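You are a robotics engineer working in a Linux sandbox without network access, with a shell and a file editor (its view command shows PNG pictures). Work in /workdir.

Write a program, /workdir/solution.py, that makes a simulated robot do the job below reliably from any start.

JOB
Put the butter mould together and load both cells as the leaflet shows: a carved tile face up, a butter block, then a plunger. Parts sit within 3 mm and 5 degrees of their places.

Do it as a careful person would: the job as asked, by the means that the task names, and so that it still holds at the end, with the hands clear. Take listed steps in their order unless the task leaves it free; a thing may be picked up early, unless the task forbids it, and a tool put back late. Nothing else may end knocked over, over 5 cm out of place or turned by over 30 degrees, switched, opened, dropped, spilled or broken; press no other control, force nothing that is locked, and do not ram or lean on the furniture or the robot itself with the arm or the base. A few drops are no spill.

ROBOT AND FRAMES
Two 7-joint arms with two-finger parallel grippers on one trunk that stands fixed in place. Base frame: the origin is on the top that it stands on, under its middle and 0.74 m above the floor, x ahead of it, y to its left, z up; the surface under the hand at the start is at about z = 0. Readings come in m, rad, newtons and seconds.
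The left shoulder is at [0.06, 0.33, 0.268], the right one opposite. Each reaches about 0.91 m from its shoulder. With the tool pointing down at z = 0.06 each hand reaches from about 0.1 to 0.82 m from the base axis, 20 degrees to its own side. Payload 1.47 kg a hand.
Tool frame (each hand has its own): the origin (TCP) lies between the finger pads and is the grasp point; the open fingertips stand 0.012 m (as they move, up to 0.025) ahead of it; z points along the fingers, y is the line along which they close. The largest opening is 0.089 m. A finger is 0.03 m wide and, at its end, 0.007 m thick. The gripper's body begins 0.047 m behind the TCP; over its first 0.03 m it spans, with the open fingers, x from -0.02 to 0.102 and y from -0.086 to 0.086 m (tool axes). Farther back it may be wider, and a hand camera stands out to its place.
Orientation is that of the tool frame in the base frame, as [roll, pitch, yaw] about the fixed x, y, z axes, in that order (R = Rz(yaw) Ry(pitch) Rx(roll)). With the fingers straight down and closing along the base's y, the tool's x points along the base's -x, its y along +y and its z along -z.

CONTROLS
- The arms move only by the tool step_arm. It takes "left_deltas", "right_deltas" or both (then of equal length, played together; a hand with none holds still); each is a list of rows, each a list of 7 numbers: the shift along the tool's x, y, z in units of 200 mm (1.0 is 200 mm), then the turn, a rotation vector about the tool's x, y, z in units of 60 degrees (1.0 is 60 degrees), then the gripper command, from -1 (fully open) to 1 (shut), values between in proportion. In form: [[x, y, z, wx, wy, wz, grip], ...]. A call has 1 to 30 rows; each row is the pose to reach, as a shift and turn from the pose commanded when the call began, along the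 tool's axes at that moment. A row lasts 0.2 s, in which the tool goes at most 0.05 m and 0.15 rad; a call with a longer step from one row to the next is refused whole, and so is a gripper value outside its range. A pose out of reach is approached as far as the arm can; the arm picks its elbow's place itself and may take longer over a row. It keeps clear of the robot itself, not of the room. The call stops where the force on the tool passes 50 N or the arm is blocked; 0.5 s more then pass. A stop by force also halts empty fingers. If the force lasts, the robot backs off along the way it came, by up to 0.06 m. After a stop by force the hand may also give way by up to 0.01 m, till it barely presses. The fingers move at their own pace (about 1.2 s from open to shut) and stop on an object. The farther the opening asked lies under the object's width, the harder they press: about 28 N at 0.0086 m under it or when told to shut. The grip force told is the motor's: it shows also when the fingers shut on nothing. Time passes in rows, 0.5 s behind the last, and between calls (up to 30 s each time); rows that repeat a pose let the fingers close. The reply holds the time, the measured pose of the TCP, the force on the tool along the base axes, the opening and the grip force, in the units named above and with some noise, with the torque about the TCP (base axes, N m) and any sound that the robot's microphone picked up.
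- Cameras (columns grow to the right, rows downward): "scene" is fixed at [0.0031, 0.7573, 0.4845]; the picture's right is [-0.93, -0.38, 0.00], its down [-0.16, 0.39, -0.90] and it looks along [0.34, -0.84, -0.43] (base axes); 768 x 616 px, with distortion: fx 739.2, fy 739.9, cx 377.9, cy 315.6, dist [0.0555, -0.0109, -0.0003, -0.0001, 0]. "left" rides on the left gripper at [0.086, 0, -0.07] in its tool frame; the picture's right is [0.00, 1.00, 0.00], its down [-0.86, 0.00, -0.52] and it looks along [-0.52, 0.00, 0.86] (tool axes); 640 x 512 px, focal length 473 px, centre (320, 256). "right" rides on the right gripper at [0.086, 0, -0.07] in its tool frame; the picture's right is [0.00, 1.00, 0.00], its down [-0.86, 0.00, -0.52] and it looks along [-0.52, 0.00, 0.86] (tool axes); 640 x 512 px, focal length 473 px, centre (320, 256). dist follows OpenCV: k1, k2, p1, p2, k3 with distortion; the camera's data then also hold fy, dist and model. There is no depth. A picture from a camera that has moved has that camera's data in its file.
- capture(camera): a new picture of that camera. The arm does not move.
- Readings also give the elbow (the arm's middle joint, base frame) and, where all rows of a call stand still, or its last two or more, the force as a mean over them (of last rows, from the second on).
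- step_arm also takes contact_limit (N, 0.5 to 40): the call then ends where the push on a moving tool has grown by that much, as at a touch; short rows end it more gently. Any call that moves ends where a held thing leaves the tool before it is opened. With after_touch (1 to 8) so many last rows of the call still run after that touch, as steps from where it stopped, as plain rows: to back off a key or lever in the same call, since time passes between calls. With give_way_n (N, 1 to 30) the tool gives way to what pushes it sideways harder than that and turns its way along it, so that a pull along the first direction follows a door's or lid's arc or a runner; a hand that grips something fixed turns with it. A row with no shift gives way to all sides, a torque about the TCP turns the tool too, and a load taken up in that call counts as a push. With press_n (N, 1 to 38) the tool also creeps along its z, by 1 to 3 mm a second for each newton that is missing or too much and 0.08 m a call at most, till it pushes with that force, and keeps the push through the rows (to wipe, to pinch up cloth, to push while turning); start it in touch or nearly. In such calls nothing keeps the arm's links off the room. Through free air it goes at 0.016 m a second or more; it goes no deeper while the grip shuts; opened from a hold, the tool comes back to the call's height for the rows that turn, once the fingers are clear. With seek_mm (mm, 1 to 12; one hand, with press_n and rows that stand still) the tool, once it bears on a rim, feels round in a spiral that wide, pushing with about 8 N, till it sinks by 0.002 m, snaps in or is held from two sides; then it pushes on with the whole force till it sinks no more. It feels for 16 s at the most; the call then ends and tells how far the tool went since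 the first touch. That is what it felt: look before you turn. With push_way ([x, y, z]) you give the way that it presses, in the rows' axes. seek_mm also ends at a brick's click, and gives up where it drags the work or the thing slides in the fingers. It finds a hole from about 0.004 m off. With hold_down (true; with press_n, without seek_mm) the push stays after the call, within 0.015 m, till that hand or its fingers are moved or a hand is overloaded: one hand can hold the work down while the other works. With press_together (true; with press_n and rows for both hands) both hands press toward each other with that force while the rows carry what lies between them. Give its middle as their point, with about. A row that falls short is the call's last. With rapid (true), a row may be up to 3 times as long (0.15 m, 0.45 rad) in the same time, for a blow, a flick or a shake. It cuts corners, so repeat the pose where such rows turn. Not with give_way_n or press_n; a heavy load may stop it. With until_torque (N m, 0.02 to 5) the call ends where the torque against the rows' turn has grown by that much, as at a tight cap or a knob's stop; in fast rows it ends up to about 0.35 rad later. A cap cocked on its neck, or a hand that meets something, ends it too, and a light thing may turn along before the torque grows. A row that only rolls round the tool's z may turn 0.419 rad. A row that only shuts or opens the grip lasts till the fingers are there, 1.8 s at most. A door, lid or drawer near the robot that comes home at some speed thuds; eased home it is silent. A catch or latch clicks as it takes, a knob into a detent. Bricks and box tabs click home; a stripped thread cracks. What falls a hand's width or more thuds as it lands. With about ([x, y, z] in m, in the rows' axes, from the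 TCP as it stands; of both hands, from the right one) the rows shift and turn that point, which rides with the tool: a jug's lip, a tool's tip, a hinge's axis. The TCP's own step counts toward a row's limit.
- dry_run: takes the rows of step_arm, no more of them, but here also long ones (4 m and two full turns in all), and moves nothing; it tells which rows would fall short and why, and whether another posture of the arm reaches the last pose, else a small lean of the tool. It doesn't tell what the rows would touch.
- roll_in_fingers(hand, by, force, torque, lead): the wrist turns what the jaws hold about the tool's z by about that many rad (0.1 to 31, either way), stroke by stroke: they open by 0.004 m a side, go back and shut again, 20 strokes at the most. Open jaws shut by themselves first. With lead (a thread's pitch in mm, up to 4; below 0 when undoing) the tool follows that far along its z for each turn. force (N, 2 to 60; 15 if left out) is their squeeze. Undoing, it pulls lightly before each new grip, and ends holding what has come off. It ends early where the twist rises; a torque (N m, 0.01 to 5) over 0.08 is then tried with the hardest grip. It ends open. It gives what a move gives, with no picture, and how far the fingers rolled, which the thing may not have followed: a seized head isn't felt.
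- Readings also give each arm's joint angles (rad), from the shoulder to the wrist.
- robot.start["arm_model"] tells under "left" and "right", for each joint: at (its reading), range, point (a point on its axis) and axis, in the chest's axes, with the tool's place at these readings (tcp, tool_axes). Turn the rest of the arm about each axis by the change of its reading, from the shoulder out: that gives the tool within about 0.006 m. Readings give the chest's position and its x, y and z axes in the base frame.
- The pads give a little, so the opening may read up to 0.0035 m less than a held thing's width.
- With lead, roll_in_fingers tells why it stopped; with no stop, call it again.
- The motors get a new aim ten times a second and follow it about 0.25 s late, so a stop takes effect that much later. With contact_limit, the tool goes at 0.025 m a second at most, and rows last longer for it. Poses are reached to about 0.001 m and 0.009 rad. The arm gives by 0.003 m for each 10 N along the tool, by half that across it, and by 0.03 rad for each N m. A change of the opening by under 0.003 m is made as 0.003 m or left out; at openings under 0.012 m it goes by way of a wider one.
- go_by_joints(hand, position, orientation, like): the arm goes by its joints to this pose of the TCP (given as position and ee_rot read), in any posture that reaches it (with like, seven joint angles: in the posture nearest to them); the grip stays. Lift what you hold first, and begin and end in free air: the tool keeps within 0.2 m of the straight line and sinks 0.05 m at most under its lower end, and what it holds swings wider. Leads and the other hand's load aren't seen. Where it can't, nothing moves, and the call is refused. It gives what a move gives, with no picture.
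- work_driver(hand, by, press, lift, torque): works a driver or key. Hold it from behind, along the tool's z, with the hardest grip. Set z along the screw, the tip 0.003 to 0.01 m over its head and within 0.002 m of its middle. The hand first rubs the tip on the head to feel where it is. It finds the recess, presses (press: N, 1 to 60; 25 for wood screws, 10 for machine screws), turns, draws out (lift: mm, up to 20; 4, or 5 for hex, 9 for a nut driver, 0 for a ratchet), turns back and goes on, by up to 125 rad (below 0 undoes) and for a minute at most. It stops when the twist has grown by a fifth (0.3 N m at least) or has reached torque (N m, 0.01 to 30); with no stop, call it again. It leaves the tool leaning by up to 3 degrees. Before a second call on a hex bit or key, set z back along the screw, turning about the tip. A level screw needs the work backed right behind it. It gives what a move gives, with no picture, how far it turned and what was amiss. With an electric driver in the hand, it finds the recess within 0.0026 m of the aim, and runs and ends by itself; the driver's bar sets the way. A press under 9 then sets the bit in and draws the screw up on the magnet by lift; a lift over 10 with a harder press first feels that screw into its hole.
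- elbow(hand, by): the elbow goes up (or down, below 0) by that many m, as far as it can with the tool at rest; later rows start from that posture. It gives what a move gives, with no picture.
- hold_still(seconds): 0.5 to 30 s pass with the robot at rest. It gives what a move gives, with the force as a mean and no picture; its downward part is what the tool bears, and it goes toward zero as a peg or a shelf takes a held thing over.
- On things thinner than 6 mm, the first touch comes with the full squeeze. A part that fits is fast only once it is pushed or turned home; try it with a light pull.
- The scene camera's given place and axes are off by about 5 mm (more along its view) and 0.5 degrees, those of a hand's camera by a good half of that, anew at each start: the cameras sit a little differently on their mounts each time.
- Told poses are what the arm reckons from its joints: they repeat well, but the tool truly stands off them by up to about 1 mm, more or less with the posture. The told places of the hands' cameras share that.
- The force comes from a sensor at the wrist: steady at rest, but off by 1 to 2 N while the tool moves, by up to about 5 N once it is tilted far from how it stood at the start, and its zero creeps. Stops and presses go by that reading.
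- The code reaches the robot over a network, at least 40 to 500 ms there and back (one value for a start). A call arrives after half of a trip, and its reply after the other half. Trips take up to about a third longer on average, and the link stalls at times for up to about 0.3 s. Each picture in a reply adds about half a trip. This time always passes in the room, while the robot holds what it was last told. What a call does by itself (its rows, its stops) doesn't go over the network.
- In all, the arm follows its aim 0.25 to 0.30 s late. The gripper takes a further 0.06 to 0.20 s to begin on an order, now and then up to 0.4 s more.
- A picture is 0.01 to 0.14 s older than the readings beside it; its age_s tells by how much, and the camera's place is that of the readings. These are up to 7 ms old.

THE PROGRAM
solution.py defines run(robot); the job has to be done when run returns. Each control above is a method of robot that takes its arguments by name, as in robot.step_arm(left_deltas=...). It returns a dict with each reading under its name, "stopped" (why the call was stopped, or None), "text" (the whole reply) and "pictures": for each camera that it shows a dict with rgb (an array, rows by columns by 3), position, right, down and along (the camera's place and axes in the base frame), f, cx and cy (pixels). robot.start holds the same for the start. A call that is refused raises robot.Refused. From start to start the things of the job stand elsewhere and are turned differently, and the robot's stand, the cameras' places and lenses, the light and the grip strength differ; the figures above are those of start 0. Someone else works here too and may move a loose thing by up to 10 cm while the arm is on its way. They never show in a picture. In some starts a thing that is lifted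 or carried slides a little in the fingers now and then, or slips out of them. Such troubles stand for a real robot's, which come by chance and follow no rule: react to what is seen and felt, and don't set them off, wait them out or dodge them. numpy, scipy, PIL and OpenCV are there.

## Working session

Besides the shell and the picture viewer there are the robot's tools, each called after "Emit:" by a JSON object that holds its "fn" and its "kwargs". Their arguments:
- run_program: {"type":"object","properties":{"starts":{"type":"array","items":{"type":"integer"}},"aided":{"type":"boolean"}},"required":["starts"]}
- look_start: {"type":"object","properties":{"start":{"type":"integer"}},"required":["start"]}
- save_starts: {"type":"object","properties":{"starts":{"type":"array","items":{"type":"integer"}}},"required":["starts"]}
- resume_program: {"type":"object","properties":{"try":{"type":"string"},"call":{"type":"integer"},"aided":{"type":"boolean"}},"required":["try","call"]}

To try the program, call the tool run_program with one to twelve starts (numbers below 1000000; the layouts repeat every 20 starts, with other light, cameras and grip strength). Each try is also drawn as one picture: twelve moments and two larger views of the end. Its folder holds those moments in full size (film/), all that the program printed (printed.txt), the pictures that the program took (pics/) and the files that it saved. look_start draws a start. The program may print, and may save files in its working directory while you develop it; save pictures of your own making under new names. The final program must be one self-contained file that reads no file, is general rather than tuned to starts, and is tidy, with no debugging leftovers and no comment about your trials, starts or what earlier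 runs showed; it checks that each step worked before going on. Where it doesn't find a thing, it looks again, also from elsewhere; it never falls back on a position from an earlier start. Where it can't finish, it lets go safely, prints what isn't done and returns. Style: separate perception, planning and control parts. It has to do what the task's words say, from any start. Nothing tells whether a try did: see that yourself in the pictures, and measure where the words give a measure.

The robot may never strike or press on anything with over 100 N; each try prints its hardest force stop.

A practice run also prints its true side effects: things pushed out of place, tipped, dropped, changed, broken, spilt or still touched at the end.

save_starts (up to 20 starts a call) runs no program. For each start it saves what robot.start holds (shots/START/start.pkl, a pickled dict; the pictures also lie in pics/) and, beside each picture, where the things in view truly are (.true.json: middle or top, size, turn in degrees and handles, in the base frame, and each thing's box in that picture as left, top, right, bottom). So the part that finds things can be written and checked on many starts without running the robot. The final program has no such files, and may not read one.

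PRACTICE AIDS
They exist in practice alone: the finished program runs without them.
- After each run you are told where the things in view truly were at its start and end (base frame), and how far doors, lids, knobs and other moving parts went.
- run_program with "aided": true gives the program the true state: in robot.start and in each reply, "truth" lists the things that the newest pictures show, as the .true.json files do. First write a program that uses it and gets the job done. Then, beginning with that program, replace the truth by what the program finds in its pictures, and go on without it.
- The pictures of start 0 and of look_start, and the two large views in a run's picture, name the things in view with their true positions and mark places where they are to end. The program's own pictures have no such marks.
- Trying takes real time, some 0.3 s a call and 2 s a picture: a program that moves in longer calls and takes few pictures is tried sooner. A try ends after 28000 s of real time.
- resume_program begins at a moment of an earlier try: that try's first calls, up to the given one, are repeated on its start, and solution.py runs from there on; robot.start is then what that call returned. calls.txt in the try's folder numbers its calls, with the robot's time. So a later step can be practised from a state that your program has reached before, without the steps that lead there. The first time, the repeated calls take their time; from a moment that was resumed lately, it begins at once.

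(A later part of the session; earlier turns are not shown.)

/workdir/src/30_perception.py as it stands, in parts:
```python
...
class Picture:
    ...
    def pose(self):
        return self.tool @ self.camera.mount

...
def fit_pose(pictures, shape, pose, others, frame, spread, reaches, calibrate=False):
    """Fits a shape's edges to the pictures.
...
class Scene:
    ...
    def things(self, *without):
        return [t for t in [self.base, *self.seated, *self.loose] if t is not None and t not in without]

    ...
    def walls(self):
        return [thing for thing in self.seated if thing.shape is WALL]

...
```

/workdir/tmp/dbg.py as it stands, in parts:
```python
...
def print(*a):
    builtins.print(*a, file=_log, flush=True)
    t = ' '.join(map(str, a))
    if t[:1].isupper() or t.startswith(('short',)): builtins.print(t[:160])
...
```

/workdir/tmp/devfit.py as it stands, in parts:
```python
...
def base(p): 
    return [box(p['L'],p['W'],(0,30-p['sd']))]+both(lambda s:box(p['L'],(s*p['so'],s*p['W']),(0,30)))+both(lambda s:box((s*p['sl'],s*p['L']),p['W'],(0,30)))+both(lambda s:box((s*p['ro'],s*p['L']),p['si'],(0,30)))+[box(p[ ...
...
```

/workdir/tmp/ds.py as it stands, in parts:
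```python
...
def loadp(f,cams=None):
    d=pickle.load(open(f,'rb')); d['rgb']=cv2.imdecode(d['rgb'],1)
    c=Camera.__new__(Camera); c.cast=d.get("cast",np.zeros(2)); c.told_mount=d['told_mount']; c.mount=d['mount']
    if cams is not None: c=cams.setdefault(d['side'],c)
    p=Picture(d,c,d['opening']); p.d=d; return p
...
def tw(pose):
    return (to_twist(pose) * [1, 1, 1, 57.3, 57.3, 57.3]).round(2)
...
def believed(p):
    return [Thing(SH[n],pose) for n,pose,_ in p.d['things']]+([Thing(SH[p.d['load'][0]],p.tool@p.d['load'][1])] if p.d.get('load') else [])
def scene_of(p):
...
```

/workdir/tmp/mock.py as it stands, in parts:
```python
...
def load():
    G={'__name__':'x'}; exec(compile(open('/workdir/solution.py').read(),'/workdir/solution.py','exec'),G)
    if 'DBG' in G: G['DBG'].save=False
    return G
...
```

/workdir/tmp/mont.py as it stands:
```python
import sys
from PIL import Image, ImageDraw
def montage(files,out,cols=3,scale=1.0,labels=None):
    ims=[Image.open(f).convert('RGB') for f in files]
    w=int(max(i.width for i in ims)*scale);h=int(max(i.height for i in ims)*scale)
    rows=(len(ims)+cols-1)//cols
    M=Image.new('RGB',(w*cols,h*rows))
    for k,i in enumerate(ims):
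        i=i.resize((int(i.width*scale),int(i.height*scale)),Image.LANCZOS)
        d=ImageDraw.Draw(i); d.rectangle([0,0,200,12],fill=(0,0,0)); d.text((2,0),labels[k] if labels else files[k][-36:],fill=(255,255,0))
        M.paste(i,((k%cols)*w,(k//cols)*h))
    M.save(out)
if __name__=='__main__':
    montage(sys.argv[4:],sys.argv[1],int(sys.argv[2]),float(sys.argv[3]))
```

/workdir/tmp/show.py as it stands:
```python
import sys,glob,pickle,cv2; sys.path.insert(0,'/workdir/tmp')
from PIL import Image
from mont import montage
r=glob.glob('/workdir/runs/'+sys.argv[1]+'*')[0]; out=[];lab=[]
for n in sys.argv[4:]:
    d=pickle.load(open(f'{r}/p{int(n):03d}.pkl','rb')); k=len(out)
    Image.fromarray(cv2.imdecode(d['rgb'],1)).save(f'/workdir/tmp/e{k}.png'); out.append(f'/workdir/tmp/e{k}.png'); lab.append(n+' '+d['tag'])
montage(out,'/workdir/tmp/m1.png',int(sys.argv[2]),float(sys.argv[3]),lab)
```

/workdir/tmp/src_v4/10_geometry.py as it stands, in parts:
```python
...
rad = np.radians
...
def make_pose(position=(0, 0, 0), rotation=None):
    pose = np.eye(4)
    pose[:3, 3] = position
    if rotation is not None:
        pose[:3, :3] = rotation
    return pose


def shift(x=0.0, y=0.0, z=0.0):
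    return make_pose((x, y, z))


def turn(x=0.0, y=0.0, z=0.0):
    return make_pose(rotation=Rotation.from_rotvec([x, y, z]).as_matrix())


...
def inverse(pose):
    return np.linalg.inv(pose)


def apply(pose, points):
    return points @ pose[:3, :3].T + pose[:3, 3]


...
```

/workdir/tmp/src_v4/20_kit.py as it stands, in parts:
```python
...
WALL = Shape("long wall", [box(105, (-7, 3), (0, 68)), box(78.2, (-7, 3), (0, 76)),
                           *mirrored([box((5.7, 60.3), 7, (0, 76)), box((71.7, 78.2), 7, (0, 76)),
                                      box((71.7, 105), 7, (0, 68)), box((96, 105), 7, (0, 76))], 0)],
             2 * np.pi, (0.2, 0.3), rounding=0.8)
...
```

```bash
cd /workdir; cat > tmp/t30.py <<'E'
import glob,pickle,re,sys,numpy as np
NUD=[(0, 0), (0, 0), (1, 0), (0, 0.9), (-1, 0), (0, -0.9), (0, 0), (1.8, 0), (0, 1.6), (-1.8, 0), (0, -1.6)]
vec=lambda l:np.array(l.split('[')[1].split(']')[0].split(),float)
R=[]
for r in sorted(glob.glob('runs/03[25]_*')+glob.glob('runs/02[5-9]_*')+glob.glob('runs/030_*')):
    try: L=open(r+'/log.txt').read().split('\n')
    except: continue
    eps=[];cur=None; cal=[l for l in L if l.startswith('calibrated')]
    for l in L:
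        if ' left at ' in l or ' right at ' in l:
            cur=None
            if l.startswith('long wall left') and l.endswith('True'): cur=dict(n=int(l.split('picture')[1].split()[0]),y=[],down=[],end=None); eps.append(cur)
        elif cur is not None:
            if l.strip().startswith('held') and l.strip().endswith('*'): cur['y'].append(vec(l)[1])
            if 'down to' in l: cur['down'].append(vec(l)); cur['end']=('down',vec(l))
            if 'sought to' in l: cur['end']=('seek',vec(l))
    out=[]
    for e in eps:
        if not e['end'] or e['end'][1][2]>2: continue
        for k in (3,4):
            d=pickle.load(open(f"{r}/p{e['n']+k:03d}.pkl",'rb'))
            if d.get('load'): break
        else: continue
        s=np.sign(d['load'][1][1,1]); y=(e['end'][1][1]+NUD[len(e['down'])-1][1]*.5)*s
        out.append(f"hand {sum(e['y']):+.1f} n={len(e['down'])} {e['end'][0]} y={y:+.1f}"); R.append((sum(e['y']),y,len(e['down']),e['end'][0]=='seek'))
    print(r[5:],vec(cal[-1]) if cal else '',' | '.join(out))
R=np.array(R); print(len(R),np.polyfit(R[:,0],R[:,1],1),np.corrcoef(R[:,0],R[:,1])[0,1]); S=R[R[:,3]>0]; print(S[:,:2].round(1).tolist())
for lo,hi in((0,.5),(.5,1),(1,3)): m=(abs(R[:,0])>=lo)&(abs(R[:,0])<hi); print(lo,hi,m.sum(),(R[m,2]>1).mean())
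E
python3 tmp/t30.py
```

```text
025_start7  
026_start121 [ 2.87  0.41  4.49  0.07 -0.14  0.1 ] 
026_start122 [ 1.5   1.3   3.64  0.12 -0.28  0.29] 
026_start123 [-1.03 -0.45 -2.11  0.12  0.12 -0.11] 
026_start124 [-0.56 -0.49 -3.53  0.16 -0.11 -0.33] 
026_start125 [-0.26 -0.08  5.37  0.   -0.22  0.56] 
026_start126 [-2.2  -3.24  0.71 -0.1  -0.01  0.05] 
026_start128 [-0.12  0.18 -3.18  0.17 -0.06  0.24] 
026_start130 [ 0.52  1.65  4.39 -0.08 -0.25 -0.07] 
026_start131 [1.11 2.14 1.93 0.13 0.05 0.32] 
026_start133 [ 3.17 -1.96  2.91  0.05  0.15 -0.09] 
026_start136 [2.38 1.93 3.66 0.02 0.13 0.24] 
026_start138 [ 3.32  1.35 -5.07 -0.    0.04  0.19] 
027_start119  
028_start121 [ 2.7   0.19  3.88 -0.01 -0.09  0.1 ] hand +0.9 n=1 down y=-0.1 | hand +1.0 n=1 down y=-0.5
028_start142 [ 0.96 -0.83 -1.78 -0.12 -0.01 -0.25] hand -0.4 n=1 down y=-0.6
028_start147 [ 2.38  0.6  -0.51  0.37  0.35 -0.36] hand +0.7 n=1 down y=-0.2
028_start149 [-0.89  0.51  3.28  0.27 -0.05  0.03] hand -0.1 n=1 down y=-0.5 | hand -0.3 n=1 down y=-1.6
028_start153 [ 2.   -1.29  2.98 -0.11  0.17 -0.2 ] hand -1.3 n=2 down y=-0.5 | hand -1.3 n=1 down y=-0.3
028_start157 [ 0.6   1.79 -1.33  0.07 -0.07 -0.13] hand +1.3 n=3 seek y=+3.2
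029_start147  
030_start160 [-2.3   3.22 -2.97  0.08  0.14 -0.07] hand +0.8 n=1 down y=+0.1 | hand +0.7 n=1 down y=+0.2
030_start162 [-2.86  0.14  2.24  0.08 -0.19  0.07] hand -0.7 n=3 seek y=-0.8
030_start163 [ 1.22  0.83 -1.44  0.15  0.05 -0.19] hand -0.6 n=1 down y=+0.4 | hand -0.6 n=1 down y=-0.2
030_start164 [ 0.49 -0.48 -5.14  0.1  -0.13 -0.06] hand -0.4 n=2 down y=-0.3 | hand -1.7 n=4 seek y=-2.4
030_start165 [ 1.41  0.08  0.52 -0.06  0.05  0.15] hand +0.9 n=1 down y=-0.4 | hand +0.8 n=1 down y=-0.2
030_start166 [-1.91 -0.24 -1.97  0.01 -0.11  0.43] hand +0.9 n=3 seek y=+2.5 | hand +0.7 n=3 seek y=+4.3
030_start168 [ 0.97 -1.09  1.15 -0.08 -0.33  0.33] hand +0.8 n=3 seek y=+1.0 | hand +0.7 n=1 down y=+0.6
030_start170 [ 1.34 -1.04 -0.41 -0.02  0.2  -0.37] hand +1.2 n=4 seek y=+1.6 | hand +1.2 n=3 seek y=+4.5
030_start172 [-1.31 -1.14 -1.07 -0.01  0.23 -0.32] hand +0.5 n=1 down y=+0.5 | hand +0.4 n=1 down y=-0.4
030_start174 [-1.5   2.32  3.83 -0.09 -0.05  0.27] hand -0.6 n=1 down y=-0.4 | hand -0.8 n=1 down y=-0.5
030_start175 [ 0.32 -2.74 -2.58 -0.3  -0.14  0.14] 
030_start178 [0.27 0.89 1.16 0.46 0.3  0.24] hand +0.1 n=1 down y=-0.0 | hand +0.0 n=1 down y=-0.3
032_start220 [ 1.46  0.51  1.09 -0.17 -0.19  0.31] hand -1.4 n=2 down y=-0.0 | hand -1.3 n=1 down y=+0.0
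032_start221 [ 0.23 -0.55 -0.73 -0.11 -0.07 -0.06] hand -1.0 n=1 down y=-0.3 | hand -1.1 n=1 down y=-0.1
032_start222 [-1.07  2.6   0.98  0.04 -0.25  0.09] hand +0.7 n=1 down y=+0.6 | hand +0.6 n=1 down y=+0.4
032_start223 [-0.01 -3.4  -4.2   0.12  0.08 -0.07] hand +1.5 n=3 seek y=+1.4 | hand +1.4 n=1 down y=+0.2
032_start224 [-0.61  0.94  2.66 -0.17 -0.23  0.09] hand -1.1 n=5 seek y=-1.9 | hand -1.1 n=3 seek y=-2.2
032_start226 [ 0.95  2.5  -1.92  0.28 -0.26 -0.12] hand -1.3 n=3 seek y=-1.0 | hand -1.4 n=3 seek y=-2.4
032_start227 [-2.53 -1.22 -2.61  0.27  0.05  0.05] hand -0.6 n=1 down y=+0.5 | hand -0.6 n=1 down y=-0.3
032_start228 [ 1.92 -0.48 -2.84  0.15 -0.33  0.15] hand -0.9 n=2 down y=-0.8 | hand -1.2 n=3 seek y=-3.4
032_start229 [-2.15  0.05 -3.73 -0.15  0.3   0.05] hand -0.2 n=1 down y=-0.1 | hand -0.3 n=2 down y=-1.1
032_start232 [-1.13  0.53 -1.91  0.1  -0.19  0.19] hand -0.7 n=3 down y=-0.1 | hand -0.6 n=4 seek y=-0.0
032_start233 [-0.29 -1.78  3.19 -0.31  0.19  0.01] hand +0.3 n=2 down y=+0.7 | hand +0.2 n=1 down y=-0.3
032_start235 [ 0.41  2.35 -3.23 -0.12  0.22 -0.03] hand +1.0 n=1 down y=+0.4 | hand +1.1 n=1 down y=-0.1
035_start245 [-1.89  0.2  -1.39  0.13 -0.2   0.39] hand -0.2 n=1 down y=-0.8 | hand -0.2 n=3 seek y=-0.6
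035_start250 [-1.    4.6   4.96 -0.13  0.02 -0.24] hand -0.7 n=3 seek y=-1.9 | hand -0.8 n=3 seek y=-2.1
035_start251 [ 0.78  0.38  1.34 -0.21 -0.24 -0.09] hand -0.8 n=1 down y=+0.1 | hand -0.9 n=1 down y=-0.7
035_start254 [ 0.39  1.74 -2.64  0.27  0.16  0.15] hand -2.0 n=1 down y=-0.5 | hand -1.9 n=2 down y=+0.0
035_start256 [-3.26 -0.69 -7.15 -0.07 -0.11 -0.02] hand -0.5 n=3 seek y=-0.7 | hand -0.5 n=3 seek y=-0.4
035_start257 [-1.23  1.39  0.44 -0.06  0.1  -0.03] hand +1.6 n=4 seek y=+2.1
035_start258 [-0.32 -0.4  -0.62 -0.1   0.19 -0.02] hand +0.3 n=1 down y=-0.1 | hand +0.3 n=1 down y=-0.1
035_start259 [ 1.04  2.71 -0.1  -0.02 -0.03  0.14] hand -0.7 n=1 down y=+0.1 | hand -0.8 n=1 down y=+0.1
69 [0.86756736 0.0451684 ] 0.6078825746061645
[[1.3, 3.2], [-0.7, -0.8], [-1.7, -2.4], [0.9, 2.5], [0.7, 4.4], [0.8, 1.0], [1.2, 1.6], [1.2, 4.5], [1.5, 1.4], [-1.1, -1.9], [-1.1, -2.2], [-1.3, -1.0], [-1.4, -2.4], [-1.2, -3.4], [-0.6, -0.0], [-0.2, -0.6], [-0.7, -1.8], [-0.8, -2.1], [-0.5, -0.7], [-0.5, -0.4], [1.6, 2.1]]
0 0.5 17 0.35294117647058826
0.5 1 31 0.2903225806451613
1 3 21 0.6666666666666666
```

```bash
cd /workdir; cut -c1-200 runs/035_start257/log.txt | sed -n '110,135p'; python3 tmp/show.py 035_start257 3 0.9 28 34 42 43 46 47
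```

```text
   base [ 0.71 -1.36 -1.43  0.   -0.    0.  ] 0.7 390
   wall [-0.05 -0.12 -0.03 -0.07  0.    0.08] 0.96 199
   wall [-1.16 -0.03 -0.04  0.06 -0.   -0.08] 0.41 165
   settled 2 0.81
   stopped: stopped in row 20 (left hand): the force on the tool changed by as much as was asked; the comma [355.5 -58.  111. ] [ 0.2 -0.3  0.6] 9.9
   down to [-0.24 -0.44  5.48  0.   -0.   -0.08] [ 0.2 -0.3  0.6] [-0.11, 0.04, 0.05]
   held tight [ 0.24  0.22 -0.19  0.03 -0.04 -0.18] 0.89 0.93 62 *
   held wide  [ 0.35  0.22 -0.25  0.03 -0.13 -0.18] 0.89 0.93 62 
   base [ 0.53  0.25  0.67 -0.   -0.   -0.04] 0.41 390
find base [0.6  0.57 0.55 0.48 0.46 0.46 0.43 0.32 0.29 0.29 0.28 0.28 0.23 0.21 0.19]
find base [0.47 0.47 0.46 0.44 0.37 0.34 0.33 0.32 0.32 0.31 0.31 0.31 0.28 0.28 0.22]
find base [0.53 0.39 0.36 0.34 0.3  0.26 0.25 0.24 0.23 0.23 0.22 0.21 0.2  0.19 0.18]
find base [0.51 0.51 0.48 0.46 0.44 0.35 0.34 0.34 0.31 0.31 0.31 0.3  0.29 0.26 0.26]
find base [0.64 0.55 0.51 0.49 0.43 0.38 0.36 0.34 0.33 0.31 0.3  0.28 0.26 0.22 0.17]
   held tight [-0.07  0.08  0.05 -0.   -0.12 -0.12] 0.88 0.91 62 
   held wide  [ 0.02  0.08  0.03 -0.   -0.26 -0.12] 0.89 0.93 62 *
   base [ 0.21 -0.86  0.26 -0.01  0.   -0.07] 0.42 392
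find base [0.6  0.56 0.46 0.44 0.44 0.43 0.38 0.34 0.33 0.29 0.28 0.27 0.26 0.24 0.22]
find base [0.5  0.46 0.43 0.41 0.37 0.34 0.34 0.34 0.32 0.31 0.29 0.29 0.29 0.27 0.25]
find base [0.59 0.39 0.35 0.3  0.29 0.27 0.27 0.26 0.23 0.22 0.21 0.21 0.21 0.19 0.18]
find base [0.53 0.49 0.49 0.47 0.42 0.36 0.35 0.35 0.34 0.33 0.32 0.31 0.3  0.27 0.26]
find base [0.61 0.59 0.53 0.49 0.46 0.42 0.39 0.38 0.37 0.33 0.32 0.28 0.22 0.2  0.18]
Trying again: the mould is not to be found
   stopped: stopped in row 13 (left hand): the force on the tool changed by as much as was asked; the comma [319.9 126.6  79.7] [-0.2 -0.1  0.4] 9.9
   let go 28.1 [ 0.1 -0.2 -0.1]
find base [0.63 0.62 0.58 0.5  0.48 0.43 0.37 0.32 0.32 0.31 0.29 0.29 0.29 0.25 0.24]
```

View /workdir/tmp/m1.png

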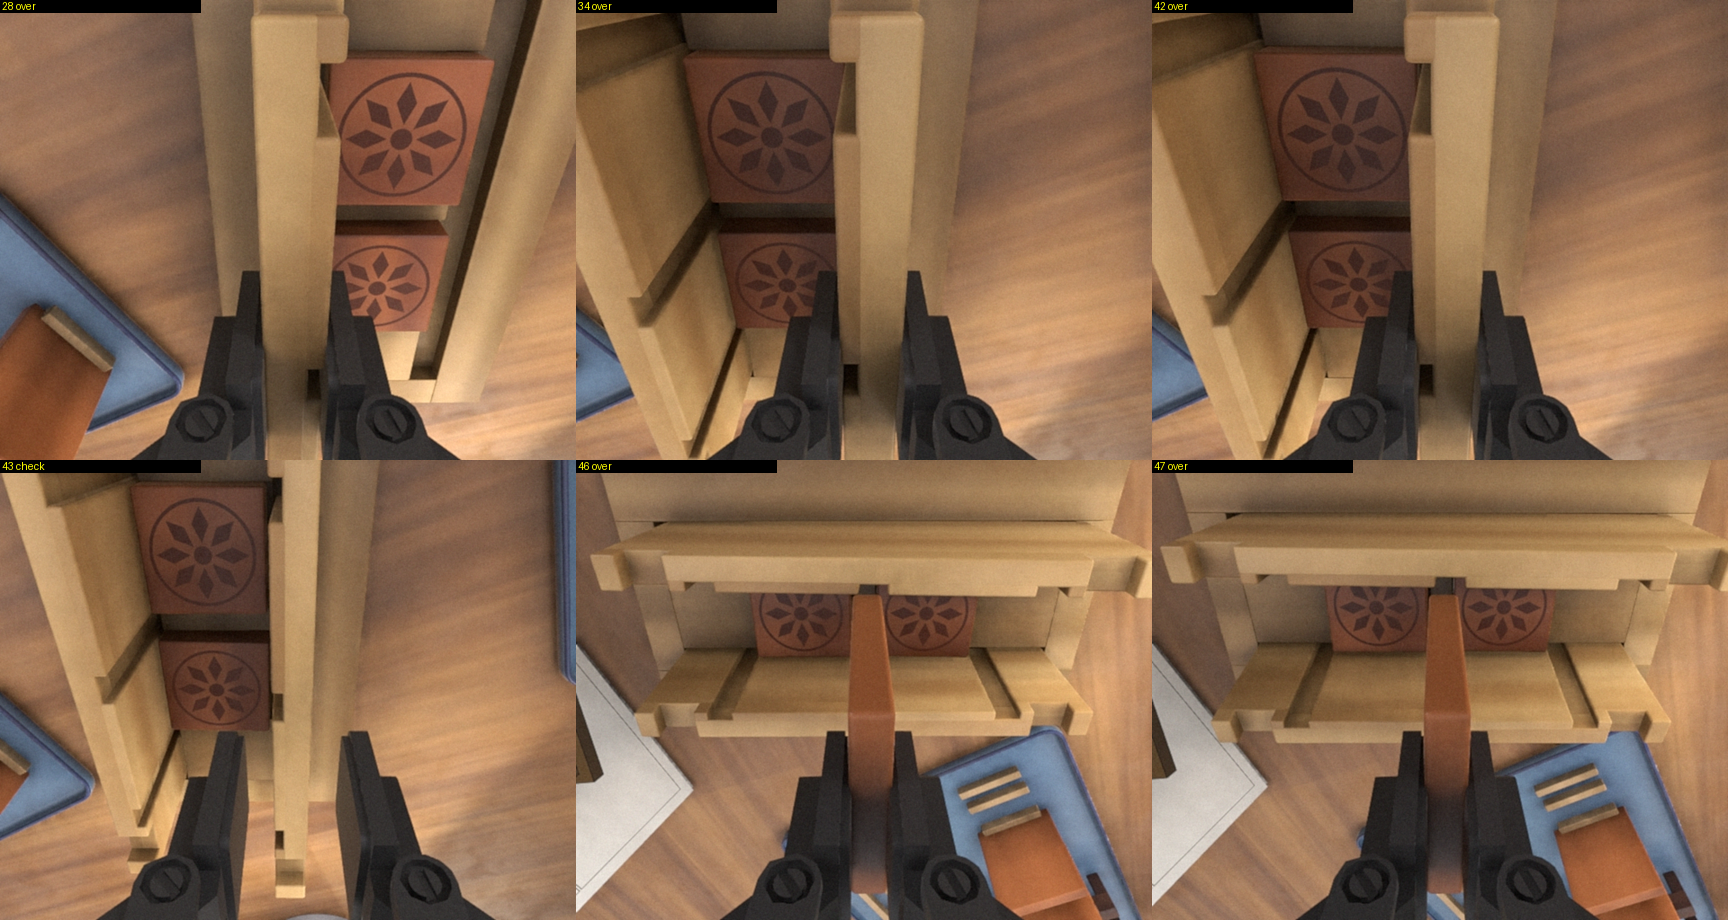

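```bash
cd /workdir; cat > tmp/t31.py <<'E'
import glob,pickle,re,sys,numpy as np
vec=lambda l:np.array(l.split('[')[1].split(']')[0].split(),float)
R=[];W=[];C=[];RT=[]
for r in sorted(glob.glob('runs/03[025]_*')):
    L=open(r+'/log.txt').read().split('\n'); eps=[];cur=None
    for l in L:
        if ' left at ' in l or ' right at ' in l:
            cur=None
            if l.endswith('True'): cur=dict(name=l[:4],left=' left at' in l,n=int(l.split('picture')[1].split()[0]),y=[],dn=None,end=None,chk=None); eps.append(cur)
        elif cur is not None:
            if l.strip().startswith('held') and l.strip().endswith('*'): cur['y'].append(vec(l)[1])
            if l.startswith('   down ['): cur['dn']=vec(l)
            if 'down to' in l or 'sought to' in l: cur['end']=vec(l)
            if l.startswith('   check') and cur['chk'] is None: cur['chk']=l.split(']')[1].split()
    rr=[];rt=[]
    for e in eps:
        if not e['y'] or e['dn'] is None: continue
        if not e['left']: rt.append((e['name'],e['y'][0])); continue
        try: d=pickle.load(open(f"{r}/p{e['n']+3:03d}.pkl",'rb')); h=pickle.load(open(f"{r}/p{e['n']+1:03d}.pkl",'rb')); g=pickle.load(open(f"{r}/p{e['n']+2:03d}.pkl",'rb'))
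        except: continue
        if not d.get('load'): continue
        rr.append((e['y'][0],e['dn'][1]*np.sign(d['load'][1][1,1]),1000*(h['position'][2]-g['position'][2])))
        if e['name']=='long' and e['chk']: W.append(e['end']); C.append(float(e['chk'][0]))
    if rr: R.append(np.median(rr,0))
    RT.append(rt)
R=np.array(R); print(len(R),np.polyfit(R[:,0],R[:,1],1),np.corrcoef(R[:,0],R[:,1])[0,1],R[:,2].mean())
W=np.array(W); print('z',np.sort(W[:,2]).round(1)[[0,1,2,-6,-5,-4,-3,-2,-1]],'x',np.sort(abs(W[:,0])).round(1)[-8:]); print('support',np.sort(C)[:14])
for rt in RT[-8:]: print(rt)
E
python3 tmp/t31.py; cat > tmp/t32.py <<'E'
import sys; sys.path.insert(0,'/workdir/tmp')
from ds import *
run=sys.argv[1]
for n in sys.argv[2:]:
    p=loadp(f'/workdir/runs/{run}/p{int(n):03d}.pkl'); s=scene_of(p); ex=believed(p)[-1:] if p.d['load'] else []
    for t in s.walls():
        out=[]
        for x,z,pitch in ((0,0,0),(3,5,-2.7),(-3,5,2.7)):
            st=s.base.pose@t.place@shift(x,0,z)@turn(y=rad(pitch))
            f=fit_pose([p],WALL,st,s.things(t)+ex,st,[2,2,2,rad(2),rad(2),rad(3)],(10,7,5,3,2))
            out.append((round(f.support,2),round(f.outline_support,2),f.count,tw(inverse(s.base.pose@t.place)@f.pose).round(1).tolist()))
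        print(n,p.d['tag'],t.place[1,3],out[0],'| best',max(out))
E
python3 tmp/t32.py 035_start257 43 46 48 49 50 51
```

```text
31 [-0.0054506  -0.00248986] -0.054630964786976204 45.28548387096774
z [-1.7 -1.1 -0.8  0.6  0.8  0.8  0.9  3.7  3.8] x [2.9 2.9 2.9 3.8 4.2 5.1 5.2 5.3]
support [0.52 0.73 0.91 0.91 0.92 0.93 0.93 0.93 0.93 0.93 0.93 0.93 0.94 0.95]
[('carv', np.float64(-0.1)), ('carv', np.float64(-0.07)), ('butt', np.float64(0.82)), ('butt', np.float64(0.59)), ('plun', np.float64(-0.05)), ('plun', np.float64(0.04))]
[('carv', np.float64(-0.76)), ('carv', np.float64(-0.74)), ('carv', np.float64(-0.8)), ('butt', np.float64(0.08)), ('butt', np.float64(0.34)), ('plun', np.float64(-0.64)), ('plun', np.float64(-0.57))]
[('carv', np.float64(-0.2)), ('carv', np.float64(-0.19)), ('carv', np.float64(-0.14)), ('butt', np.float64(0.19)), ('butt', np.float64(0.61)), ('plun', np.float64(-0.07)), ('plun', np.float64(-0.07))]
[('carv', np.float64(-0.63)), ('carv', np.float64(-0.66)), ('butt', np.float64(0.17)), ('butt', np.float64(0.25)), ('plun', np.float64(-0.38)), ('plun', np.float64(-0.17))]
[('carv', np.float64(-0.41)), ('carv', np.float64(-0.44)), ('carv', np.float64(-0.42)), ('butt', np.float64(0.24))]
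[('carv', np.float64(0.63)), ('carv', np.float64(0.62))]
[('carv', np.float64(0.14)), ('carv', np.float64(0.23)), ('butt', np.float64(-0.81)), ('butt', np.float64(-0.71)), ('plun', np.float64(0.18)), ('plun', np.float64(0.16))]
[('carv', np.float64(-0.17)), ('carv', np.float64(-0.22)), ('butt', np.float64(0.87)), ('butt', np.float64(0.52)), ('plun', np.float64(-0.28)), ('plun', np.float64(-0.19))]
43 check -35.0 (0.95, 0.93, 152, [-0.3, -0.1, -0.5, 0.1, 0.2, 0.4]) | best (0.95, 0.93, 152, [-0.3, -0.1, -0.5, 0.1, 0.2, 0.4])
43 check 35.0 (0.71, 0.64, 118, [1.0, 0.5, -0.8, 0.6, -1.1, 0.4]) | best (0.9, 0.91, 121, [-6.6, -0.4, 4.5, 0.1, 2.6, 0.5])
46 over -35.0 (0.97, 0.98, 199, [0.6, -1.6, -1.5, -0.2, 0.0, 0.1]) | best (0.97, 0.98, 199, [0.6, -1.6, -1.5, -0.2, 0.0, 0.1])
46 over 35.0 (0.5, 0.42, 163, [-1.5, -2.2, -0.5, -2.7, 1.3, 0.1]) | best (0.73, 0.57, 184, [-4.6, 0.7, 6.4, 0.9, 4.6, 0.5])
48 view -35.0 (0.5, 0.57, 186, [-0.6, 3.1, 1.3, 3.4, 0.9, 2.2]) | best (0.85, 0.9, 184, [0.9, 1.8, 0.6, 5.7, -0.6, 0.1])
48 view 35.0 (0.91, 0.91, 252, [-6.4, -1.5, 4.8, 0.0, 2.2, 0.2]) | best (0.91, 0.91, 252, [-6.4, -1.5, 4.8, 0.0, 2.2, 0.2])
49 view -35.0 (0.9, 0.91, 189, [0.4, 2.2, 0.6, 5.9, -0.1, 0.2]) | best (0.9, 0.91, 189, [0.4, 2.2, 0.6, 5.9, -0.1, 0.2])
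49 view 35.0 (0.89, 0.85, 267, [-6.7, -0.5, 5.1, 0.9, 2.6, 0.2]) | best (0.9, 0.87, 281, [-6.8, -1.5, 5.8, -0.0, 2.7, 0.2])
50 view -35.0 (0.96, 0.94, 86, [1.3, -1.6, -0.3, 3.3, -1.0, 0.6]) | best (0.96, 0.94, 86, [1.3, -1.6, -0.3, 3.3, -1.0, 0.6])
50 view 35.0 (0.84, 0.84, 101, [-4.3, -0.2, 2.7, 0.6, 0.4, -0.2]) | best (0.87, 0.86, 102, [-5.8, -0.7, 4.4, 0.4, 1.9, -0.0])
51 view -35.0 (0.67, 0.75, 137, [0.7, 0.8, 0.8, 3.2, -0.0, 1.2]) | best (0.67, 0.75, 137, [0.7, 0.8, 0.8, 3.2, -0.0, 1.2])
51 view 35.0 (0.85, 0.86, 277, [-6.3, -1.9, 4.0, 0.1, 2.1, 0.4]) | best (0.85, 0.86, 277, [-6.3, -1.9, 4.0, 0.1, 2.1, 0.4])
```

```bash
cd /workdir; cat > tmp/t33.py <<'E'
import sys; sys.path.insert(0,'/workdir/tmp')
from ds import *
from multiprocessing import Pool
def one(r):
    out=[];prev=None
    for f in sorted(glob.glob(r+'/p*.pkl'))[18:70]:
        d=pickle.load(open(f,'rb'))
        if d['tag']=='over' and d['load'] and d['side']=='left' and prev=='down':
            p=loadp(f); B=believed(p); t=B[-1]; top=t.shape.high[2]
            fr=make_pose(apply(t.pose,np.array([0,0,top])),p.tool[:3,:3]); pose=t.pose
            a=fit_pose([p],t.shape,pose,B[:-1],fr,[1.5,2,3,rad(.1),rad(.3),rad(.5)],(9,6,4,3,3))
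            b=fit_pose([p],t.shape,a.pose,B[:-1],fr,[1.5,2,3,rad(2),rad(.3),rad(.5)],(6,4,3,3))
            ih=inverse(p.tool)@b.pose
            out.append((t.shape.name[:4],apply(ih,np.array([0,0,top]))[1],ih[1,3],a.support,b.support))
        prev=d['tag']
    return r,out
if __name__=='__main__':
    with Pool(2) as P: R=P.map(one,sorted(glob.glob('runs/03[25]_*')))
    for r,out in R: print(r[-3:],' | '.join(f'{n} {a:+.1f} {b:+.1f} {s:.2f} {u:.2f}' for n,a,b,s,u in out[:5]))
    for n in('long','cros','yoke'):
        A=np.array([o[1:3] for r,out in R for o in out if o[0]==n and o[4]>.8]); print(n,len(A),np.polyfit(A[:,0],A[:,1],1))
E
python3 tmp/t33.py
```

```text
220 long -1.4 -1.8 0.97 0.97 | long -1.4 -1.5 0.98 0.90 | cros -1.6 -1.3 0.93 1.00 | cros -1.6 -1.3 0.93 0.98 | cros -1.6 -1.3 0.93 0.98
221 long -1.0 -0.7 0.98 0.98 | long -1.2 -1.6 0.94 0.89 | cros -1.2 -1.0 0.99 0.97 | cros -0.9 -1.2 0.93 0.98 | cros -0.9 -1.2 0.95 1.00
222 long +0.7 +0.5 1.00 0.98 | long +0.6 +0.8 0.98 0.96 | cros +0.8 +0.4 0.78 0.82 | cros +0.6 +0.7 1.00 1.00 | cros +0.6 +0.7 0.98 0.98
223 long +1.5 +1.4 0.92 0.92 | long +1.5 +1.6 0.96 0.96 | cros +1.5 +1.2 0.90 0.95 | cros +1.6 +0.6 0.82 0.93 | cros +1.5 +1.2 0.90 0.92
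224 long -1.2 -0.7 0.93 0.93 | long -1.0 -1.2 0.93 0.93 | cros -1.2 -0.8 0.89 0.93 | cros -1.1 -1.2 0.93 0.93 | cros -1.0 -1.0 0.99 0.99
226 long -1.2 -1.6 0.96 0.96 | long -1.3 -1.4 0.96 0.96 | cros -1.2 -1.6 0.90 0.90 | cros -1.2 -1.5 0.93 0.91 | cros -1.3 -1.4 0.84 0.85
227 long -0.6 -0.4 0.98 0.98 | long -0.6 -0.6 0.98 0.96 | cros -0.6 -0.4 1.00 1.00 | cros -0.6 -0.4 1.00 0.94 | cros -0.5 -0.8 1.00 1.00
228 long +0.7 -1.3 0.51 0.54 | long -1.0 -1.2 1.00 1.00 | cros -1.1 -1.3 0.96 0.96 | cros -1.0 -1.2 0.85 0.78 | cros -1.0 -1.3 0.95 0.95
229 long -0.3 -0.7 1.00 1.00 | long -0.3 -0.5 1.00 1.00 | cros -0.5 +0.0 0.98 1.00 | cros -0.5 -0.0 1.00 1.00 | cros -0.4 -0.3 1.00 0.98
232 long -0.6 -1.1 0.96 0.95 | long -0.6 -0.9 1.00 1.00 | cros -0.6 -0.5 1.00 1.00 | cros -0.7 -0.4 1.00 1.00 | cros -0.4 -0.7 1.00 1.00
233 long +0.3 +0.6 1.00 1.00 | long +0.2 +0.6 1.00 1.00 | cros +0.4 +0.1 0.99 0.99 | cros +0.4 +0.0 0.98 1.00 | cros +0.2 +0.4 0.99 0.99
235 long +1.1 +0.8 0.98 0.98 | long +1.2 +0.7 0.99 0.99 | cros +1.1 +0.7 0.92 0.94 | cros +1.0 +1.1 0.97 0.93 | cros +1.0 +1.1 1.00 0.98
245 long -0.2 -0.2 1.00 1.00 | long -0.1 -0.2 0.96 0.96 | cros -0.3 +0.5 0.81 0.92 | cros +0.1 -0.3 0.75 0.83
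250 long -0.6 -1.2 0.96 0.98 | long -0.7 -1.0 0.93 0.92 | cros -0.7 -0.9 1.00 1.00 | cros -0.8 -1.0 1.00 1.00 | cros -0.7 -1.0 1.00 1.00
251 carv -0.8 -0.9 0.92 0.92 | long -0.8 -1.0 1.00 1.00 | long -1.0 -0.8 0.95 0.88 | cros -0.8 -1.5 0.90 1.00 | cros -1.1 -1.0 0.99 1.00
254 long -2.0 -1.5 0.86 0.95 | long -2.0 -1.8 0.95 0.95 | cros -2.1 -2.3 0.93 0.93 | cros -2.1 -2.1 0.93 0.93 | cros -2.0 -2.1 0.91 0.92
256 long -0.5 -0.7 0.98 0.98 | long -0.4 -0.8 1.00 1.00 | long -0.4 -1.0 1.00 1.00 | cros -0.7 -0.5 0.98 0.96 | cros -0.6 -0.5 0.99 0.99
257 long +1.8 +1.3 0.88 0.98 | long +1.8 +1.4 0.90 0.98 | cros +1.8 +1.5 0.91 0.97 | cros +1.8 +1.5 0.88 0.88
258 long +0.3 +0.4 1.00 1.00 | long +0.3 +0.6 1.00 1.00 | cros +0.4 +0.0 1.00 1.00 | cros +0.3 +0.3 1.00 1.00 | cros +0.4 +0.2 1.00 1.00
259 long -0.7 -0.6 0.98 0.98 | long -0.8 -0.4 0.98 0.98 | cros -0.8 -0.3 0.96 0.98 | cros -0.8 -1.1 0.92 0.92
long 40 [ 0.93 -0.11]
cros 56 [ 0.89 -0.12]
yoke 31 [ 1.28 -0.05]
```

```bash
cd /workdir; wc -l src/*; cat tmp/build.sh; cat tmp/sub.py; cat src/10_geometry.py src/20_kit.py
```

```text
  115 src/10_geometry.py
  134 src/20_kit.py
  576 src/30_perception.py
  262 src/40_planning.py
  203 src/50_control.py
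  512 src/60_job.py
 1802 total
#!/bin/bash
cd /workdir; cat src/[0-9]*.py "$@" > solution.py; python3 -c "import ast;ast.parse(open('solution.py').read())"; wc -l solution.py
def sub(f,a,b):
    f='/workdir/src/'+{'g':'10_geometry','k':'20_kit','p':'30_perception','l':'40_planning','c':'50_control','j':'60_job'}[f]+'.py'
    s=open(f).read(); assert s.count(a)==1,(f,a,s.count(a)); open(f,'w').write(s.replace(a,b))
def between(f,a,b,new):
    f='/workdir/src/'+{'g':'10_geometry','k':'20_kit','p':'30_perception','l':'40_planning','c':'50_control','j':'60_job'}[f]+'.py'
    s=open(f).read(); assert s.count(a)==1,(a,s.count(a)); i=s.index(a); j=s.index(b,i+1) if b else len(s); open(f,'w').write(s[:i]+new+s[j:])
"""Assembles the butter mould in the leaflet's order and loads both of its cells.

Sections: geometry, the kit, perception, planning, control, the job.
Lengths are in mm, angles in rad, poses are 4 x 4 matrices in the base frame.
"""
import functools
import itertools

import cv2
import numpy as np
from scipy import ndimage, optimize
from scipy.spatial.transform import Rotation

rad = np.radians
UP = np.array([0.0, 0.0, 1.0])


# ------------------------------------------------------------------ geometry

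def make_pose(position=(0, 0, 0), rotation=None):
    pose = np.eye(4)
    pose[:3, 3] = position
    if rotation is not None:
        pose[:3, :3] = rotation
    return pose


def shift(x=0.0, y=0.0, z=0.0):
    return make_pose((x, y, z))


def turn(x=0.0, y=0.0, z=0.0):
    return make_pose(rotation=Rotation.from_rotvec([x, y, z]).as_matrix())


def from_twist(twist):
    return shift(*twist[:3]) @ turn(*twist[3:])


def to_twist(pose):
    return np.r_[pose[:3, 3], Rotation.from_matrix(pose[:3, :3]).as_rotvec()]


def inverse(pose):
    return np.linalg.inv(pose)


def apply(pose, points):
    return points @ pose[:3, :3].T + pose[:3, 3]


def wrap(angle, period=2 * np.pi):
    return (angle + period / 2) % period - period / 2


def yaw_of(pose):
    return np.arctan2(pose[1, 0], pose[0, 0])


def tilt_of(pose):
    return np.arccos(np.clip(pose[2, 2], -1, 1))


def box(x, y, z):
    """Low and high corner of a box; a single number stands for a span about zero."""
    spans = [sorted(s) if np.ndim(s) else (-s, s) for s in (x, y, z)]
    return np.array(spans, float).T


def rays_hit(origin, points, boxes, margin):
    """Tells for each point whether a box, grown by the margin, lies between it and the origin."""
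    way = (origin - points)[:, None, :]
    way = np.where(np.abs(way) < 1e-9, 1e-9, way)
    a = (boxes[:, 0] - margin - points[:, None, :]) / way
    b = (boxes[:, 1] + margin - points[:, None, :]) / way
    enter, leave = np.minimum(a, b).max(2), np.maximum(a, b).min(2)
    return ((enter < leave) & (leave > 0) & (enter < 1)).any(1)


def outer_edges(boxes):
    """The convex edges of a union of boxes: both end points and the normals of both faces."""
    cuts = [np.unique(boxes[:, :, k]) for k in range(3)]
    middles = np.stack(np.meshgrid(*[(c[1:] + c[:-1]) / 2 for c in cuts], indexing="ij"), -1)
    inside = (middles[..., None, :] > boxes[:, 0]) & (middles[..., None, :] < boxes[:, 1])
    filled = np.pad(inside.all(-1).any(-1), 1).astype(int)
    edges = []
    for k in range(3):
        i, j = [a for a in range(3) if a != k]
        cells = filled.transpose(i, j, k)
        around = {(-1, -1): cells[:-1, :-1], (1, -1): cells[1:, :-1],
                  (-1, 1): cells[:-1, 1:], (1, 1): cells[1:, 1:]}
        alone = sum(around.values()) == 1
        for (di, dj), solid in around.items():
            convex = solid * alone
            for a, b in zip(*np.nonzero(convex.any(2))):
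                for run_ends in np.flatnonzero(np.diff(convex[a, b])).reshape(-1, 2):
                    ends = np.zeros((2, 3))
                    ends[:, i], ends[:, j], ends[:, k] = cuts[i][a], cuts[j][b], cuts[k][run_ends]
                    edges.append((*ends, -np.eye(3)[[i, j]] * [[di], [dj]]))
    return edges


def box_distance(points, boxes):
    """Signed distance from each point to the nearest of the boxes."""
    outside = np.maximum(boxes[:, 0] - points[:, None], points[:, None] - boxes[:, 1])
    return (np.linalg.norm(np.maximum(outside, 0), axis=2) + np.minimum(outside.max(2), 0)).min(1)


def fill_boxes(boxes, spacing):
    """A grid of points through each of the boxes, corners included."""
    grids = []
    for low, high in boxes:
        lines = [np.linspace(a, b, int(np.ceil((b - a) / spacing)) + 1) for a, b in zip(low, high)]
        grids.append(np.stack(np.meshgrid(*lines), -1).reshape(-1, 3))
    return np.vstack(grids)


# ------------------------------------------------------------------- the kit

class Shape:
    """A part as boxes about the middle of its underside, with short pieces of its edges."""

    def __init__(self, name, boxes, symmetry, colour, rounding=0.5, knob=(), spacing=4.0):
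        self.name, self.symmetry, self.colour = name, symmetry, np.array(colour)
        self.rounding, self.reversible = rounding, len(boxes) + len(knob) == 1
        self.boxes = np.array(list(boxes) + list(knob))
        self.low, self.high = self.boxes[:, 0].min(0), self.boxes[:, 1].max(0)
        self.centre = (self.low + self.high) / 2
        self.body = fill_boxes(self.boxes, 8.0)
        pieces = []
        for edge, (a, b, faces) in enumerate(outer_edges(np.array(boxes))):
            length = np.linalg.norm(b - a)
            way, usable = (b - a) / length, length - 2 * (0.3 + rounding)
            count = max(1, round(usable / spacing))
            pieces += [((a + b) / 2 + way * usable * ((k + 0.5) / count - 0.5), way * usable / count / 2, faces, edge)
                       for k in range(count)]
        self.points, self.spans, self.faces, self.edge_of = map(np.array, zip(*pieces))
        self.inner = fill_boxes(np.array(boxes) + [[2.0], [-2.0]], 6.0)
        self.radius = np.linalg.norm(self.high - self.low) / 2

    def outline(self, eye, index):
        """Where rounded edge pieces show from the eye, and which of them lie between two faces in sight."""
        points, faces = self.points[index], self.faces[index]
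        first, second = np.einsum("nfk,nk->fn", faces, eye - points)
        crease = (first > 0) & (second > 0)
        angle = np.where(crease, np.pi / 4, np.arctan2(np.abs(first), np.abs(second)))
        inward = np.c_[1 - np.cos(angle), 1 - np.sin(angle)]
        return points - self.rounding * np.einsum("nf,nfk->nk", inward, faces), crease

    def turned_over(self, pose):
        return pose @ shift(z=self.high[2]) @ turn(x=np.pi)

    def rests(self):
        """The ways in which the part may lie or lean, each with its middle over the origin and its foot at 0."""
        rolls = np.arange(0, 2 * np.pi if self.symmetry > np.pi else np.pi + 0.1, rad(15))
        turns = [turn(x=roll) for roll in rolls]
        if self.symmetry > np.pi / 2:
            turns += [turn(y=rad(pitch)) @ turn(x=rad(roll)) for roll in (90, -90) for pitch in (-30, -15, 15, 30)]
        if self.symmetry == np.pi:
            turns += [turn(y=rad(pitch)) @ turn(x=np.pi / 2) for pitch in (-75, -60, -45, 45, 60, 75, 90)]
            turns += [turn(y=rad(pitch)) for pitch in range(15, 180, 15)]
        poses = [rotation @ shift(*-self.centre) for rotation in turns]
        return [shift(z=-apply(pose, self.body)[:, 2].min()) @ pose for pose in poses]


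def mirrored(boxes, axis):
    boxes = np.array(boxes)
    other = boxes.copy()
    other[:, :, axis] = -boxes[:, ::-1, axis]
    return [*boxes, *other]


BASE = Shape("base", [box(125, 70, (0, 20)), box(106, 27.5, (0, 26)), box(5.8, 27.5, (0, 30)),
                      *mirrored([box(125, (42.5, 70), (0, 30))], 1),
                      *mirrored([box((106, 125), 70, (0, 30)), box((60.2, 106), 27.5, (0, 30))], 0)],
             np.pi, (0.2, 0.3), rounding=0.0, spacing=5.0)
WALL = Shape("long wall", [box(105, (-7, 3), (0, 68)), box(78.2, (-7, 3), (0, 76)),
                           *mirrored([box((5.7, 60.3), 7, (0, 76)), box((71.7, 78.2), 7, (0, 76)),
                                      box((71.7, 105), 7, (0, 68)), box((96, 105), 7, (0, 76))], 0)],
             2 * np.pi, (0.2, 0.3), rounding=0.8)
BOARD = Shape("cross board", [box(31, 5, (0, 74))], np.pi, (0.41, 0.29), rounding=1.0)
YOKE = Shape("yoke", [box(53.5, 8, (20, 36)), *mirrored([box((43.2, 53.5), 8, (0, 36))], 0)],
             np.pi, (0.18, 0.04), rounding=1.0)
TILE = Shape("carved tile", [box(26, 26, (0, 16))], np.pi / 2, (0.38, 0.15), rounding=1.0)
BUTTER = Shape("butter block", [box(25, 25, (0, 40))], np.pi / 2, (0.13, 0.59), rounding=3.0)
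PLUNGER = Shape("plunger", [box(26, 26, (0, 12))], np.pi / 2, (0.22, 0.28), rounding=1.0,
                knob=[box(9, 9, (12, 35)), box(14, 14, (35, 52))])
TRAY_FLOOR, TRAY_RAILS = 4.0, 13.0

# The leaflet's steps in order: each kind of part with its places in the frame of the base.
LEAFLET = {TILE: [shift(x, 0, 26) for x in (-33, 33)],
           WALL: [shift(0, -35, 20), shift(0, 35, 20) @ turn(z=np.pi)],
           BOARD: [shift(x, 0, 30) @ turn(z=np.pi / 2) for x in (0, -66, 66)],
           YOKE: [shift(x, 0, 68) @ turn(z=np.pi / 2) for x in (-87.1, 87.1)],
           BUTTER: [shift(x, 0, 42) for x in (-33, 33)],
           PLUNGER: [shift(x, 0, 82) for x in (-33, 33)]}


def lookalikes(shape, pose):
    """The poses that only fine detail tells apart: a wall has its grooves on one side, its notches on top."""
    if shape is not WALL:
        return [pose]
    return [way @ turn(z=angle) for way in (pose, shape.turned_over(pose)) for angle in (0, np.pi)]


def misplacement(shape, pose, place):
    """Distance of a part's middle from its place, and its least turn against it."""
    errors = [inverse(place @ turn(z=angle)) @ pose for angle in np.arange(0, 2 * np.pi - 0.1, shape.symmetry)]
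    return (np.linalg.norm(apply(pose, shape.centre) - apply(place, shape.centre)),
            min(np.linalg.norm(to_twist(error)[3:]) for error in errors))


def is_placed(shape, pose, place, tolerance=3.0):
    distance, angle = misplacement(shape, pose, place)
    return distance < tolerance and angle < rad(5)


class Thing:
    """One part of the kit: where it was last seen, how surely, and once seated its place in the base's frame."""

    def __init__(self, shape, pose, place=None, score=0.8):
        self.shape, self.pose, self.place, self.score = shape, pose, place, score

    @property
    def centre(self):
        return apply(self.pose, self.shape.centre)

    @property
    def body(self):
        return apply(self.pose, self.shape.body)

    @property
    def upright(self):
        return tilt_of(self.pose) < rad(3)


FULL_OPENING = 88.7


def fingertip_reach(opening):
    """How far the fingertips stand ahead of the TCP; they swing on 55 mm links."""
    return np.sqrt(55.0 ** 2 - (opening / 2 - 8.9) ** 2) - 30.0


def finger_boxes(opening):
    tip, inner = fingertip_reach(opening), opening / 2
    return np.array(mirrored([box(15.5, (inner, inner + 7), (tip - 17, tip)),
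                              box(15.5, (inner, inner + 12), (tip - 40, tip - 17)),
                              box(18, (inner, inner + 20), (tip - 55, tip - 40))], 1))
```

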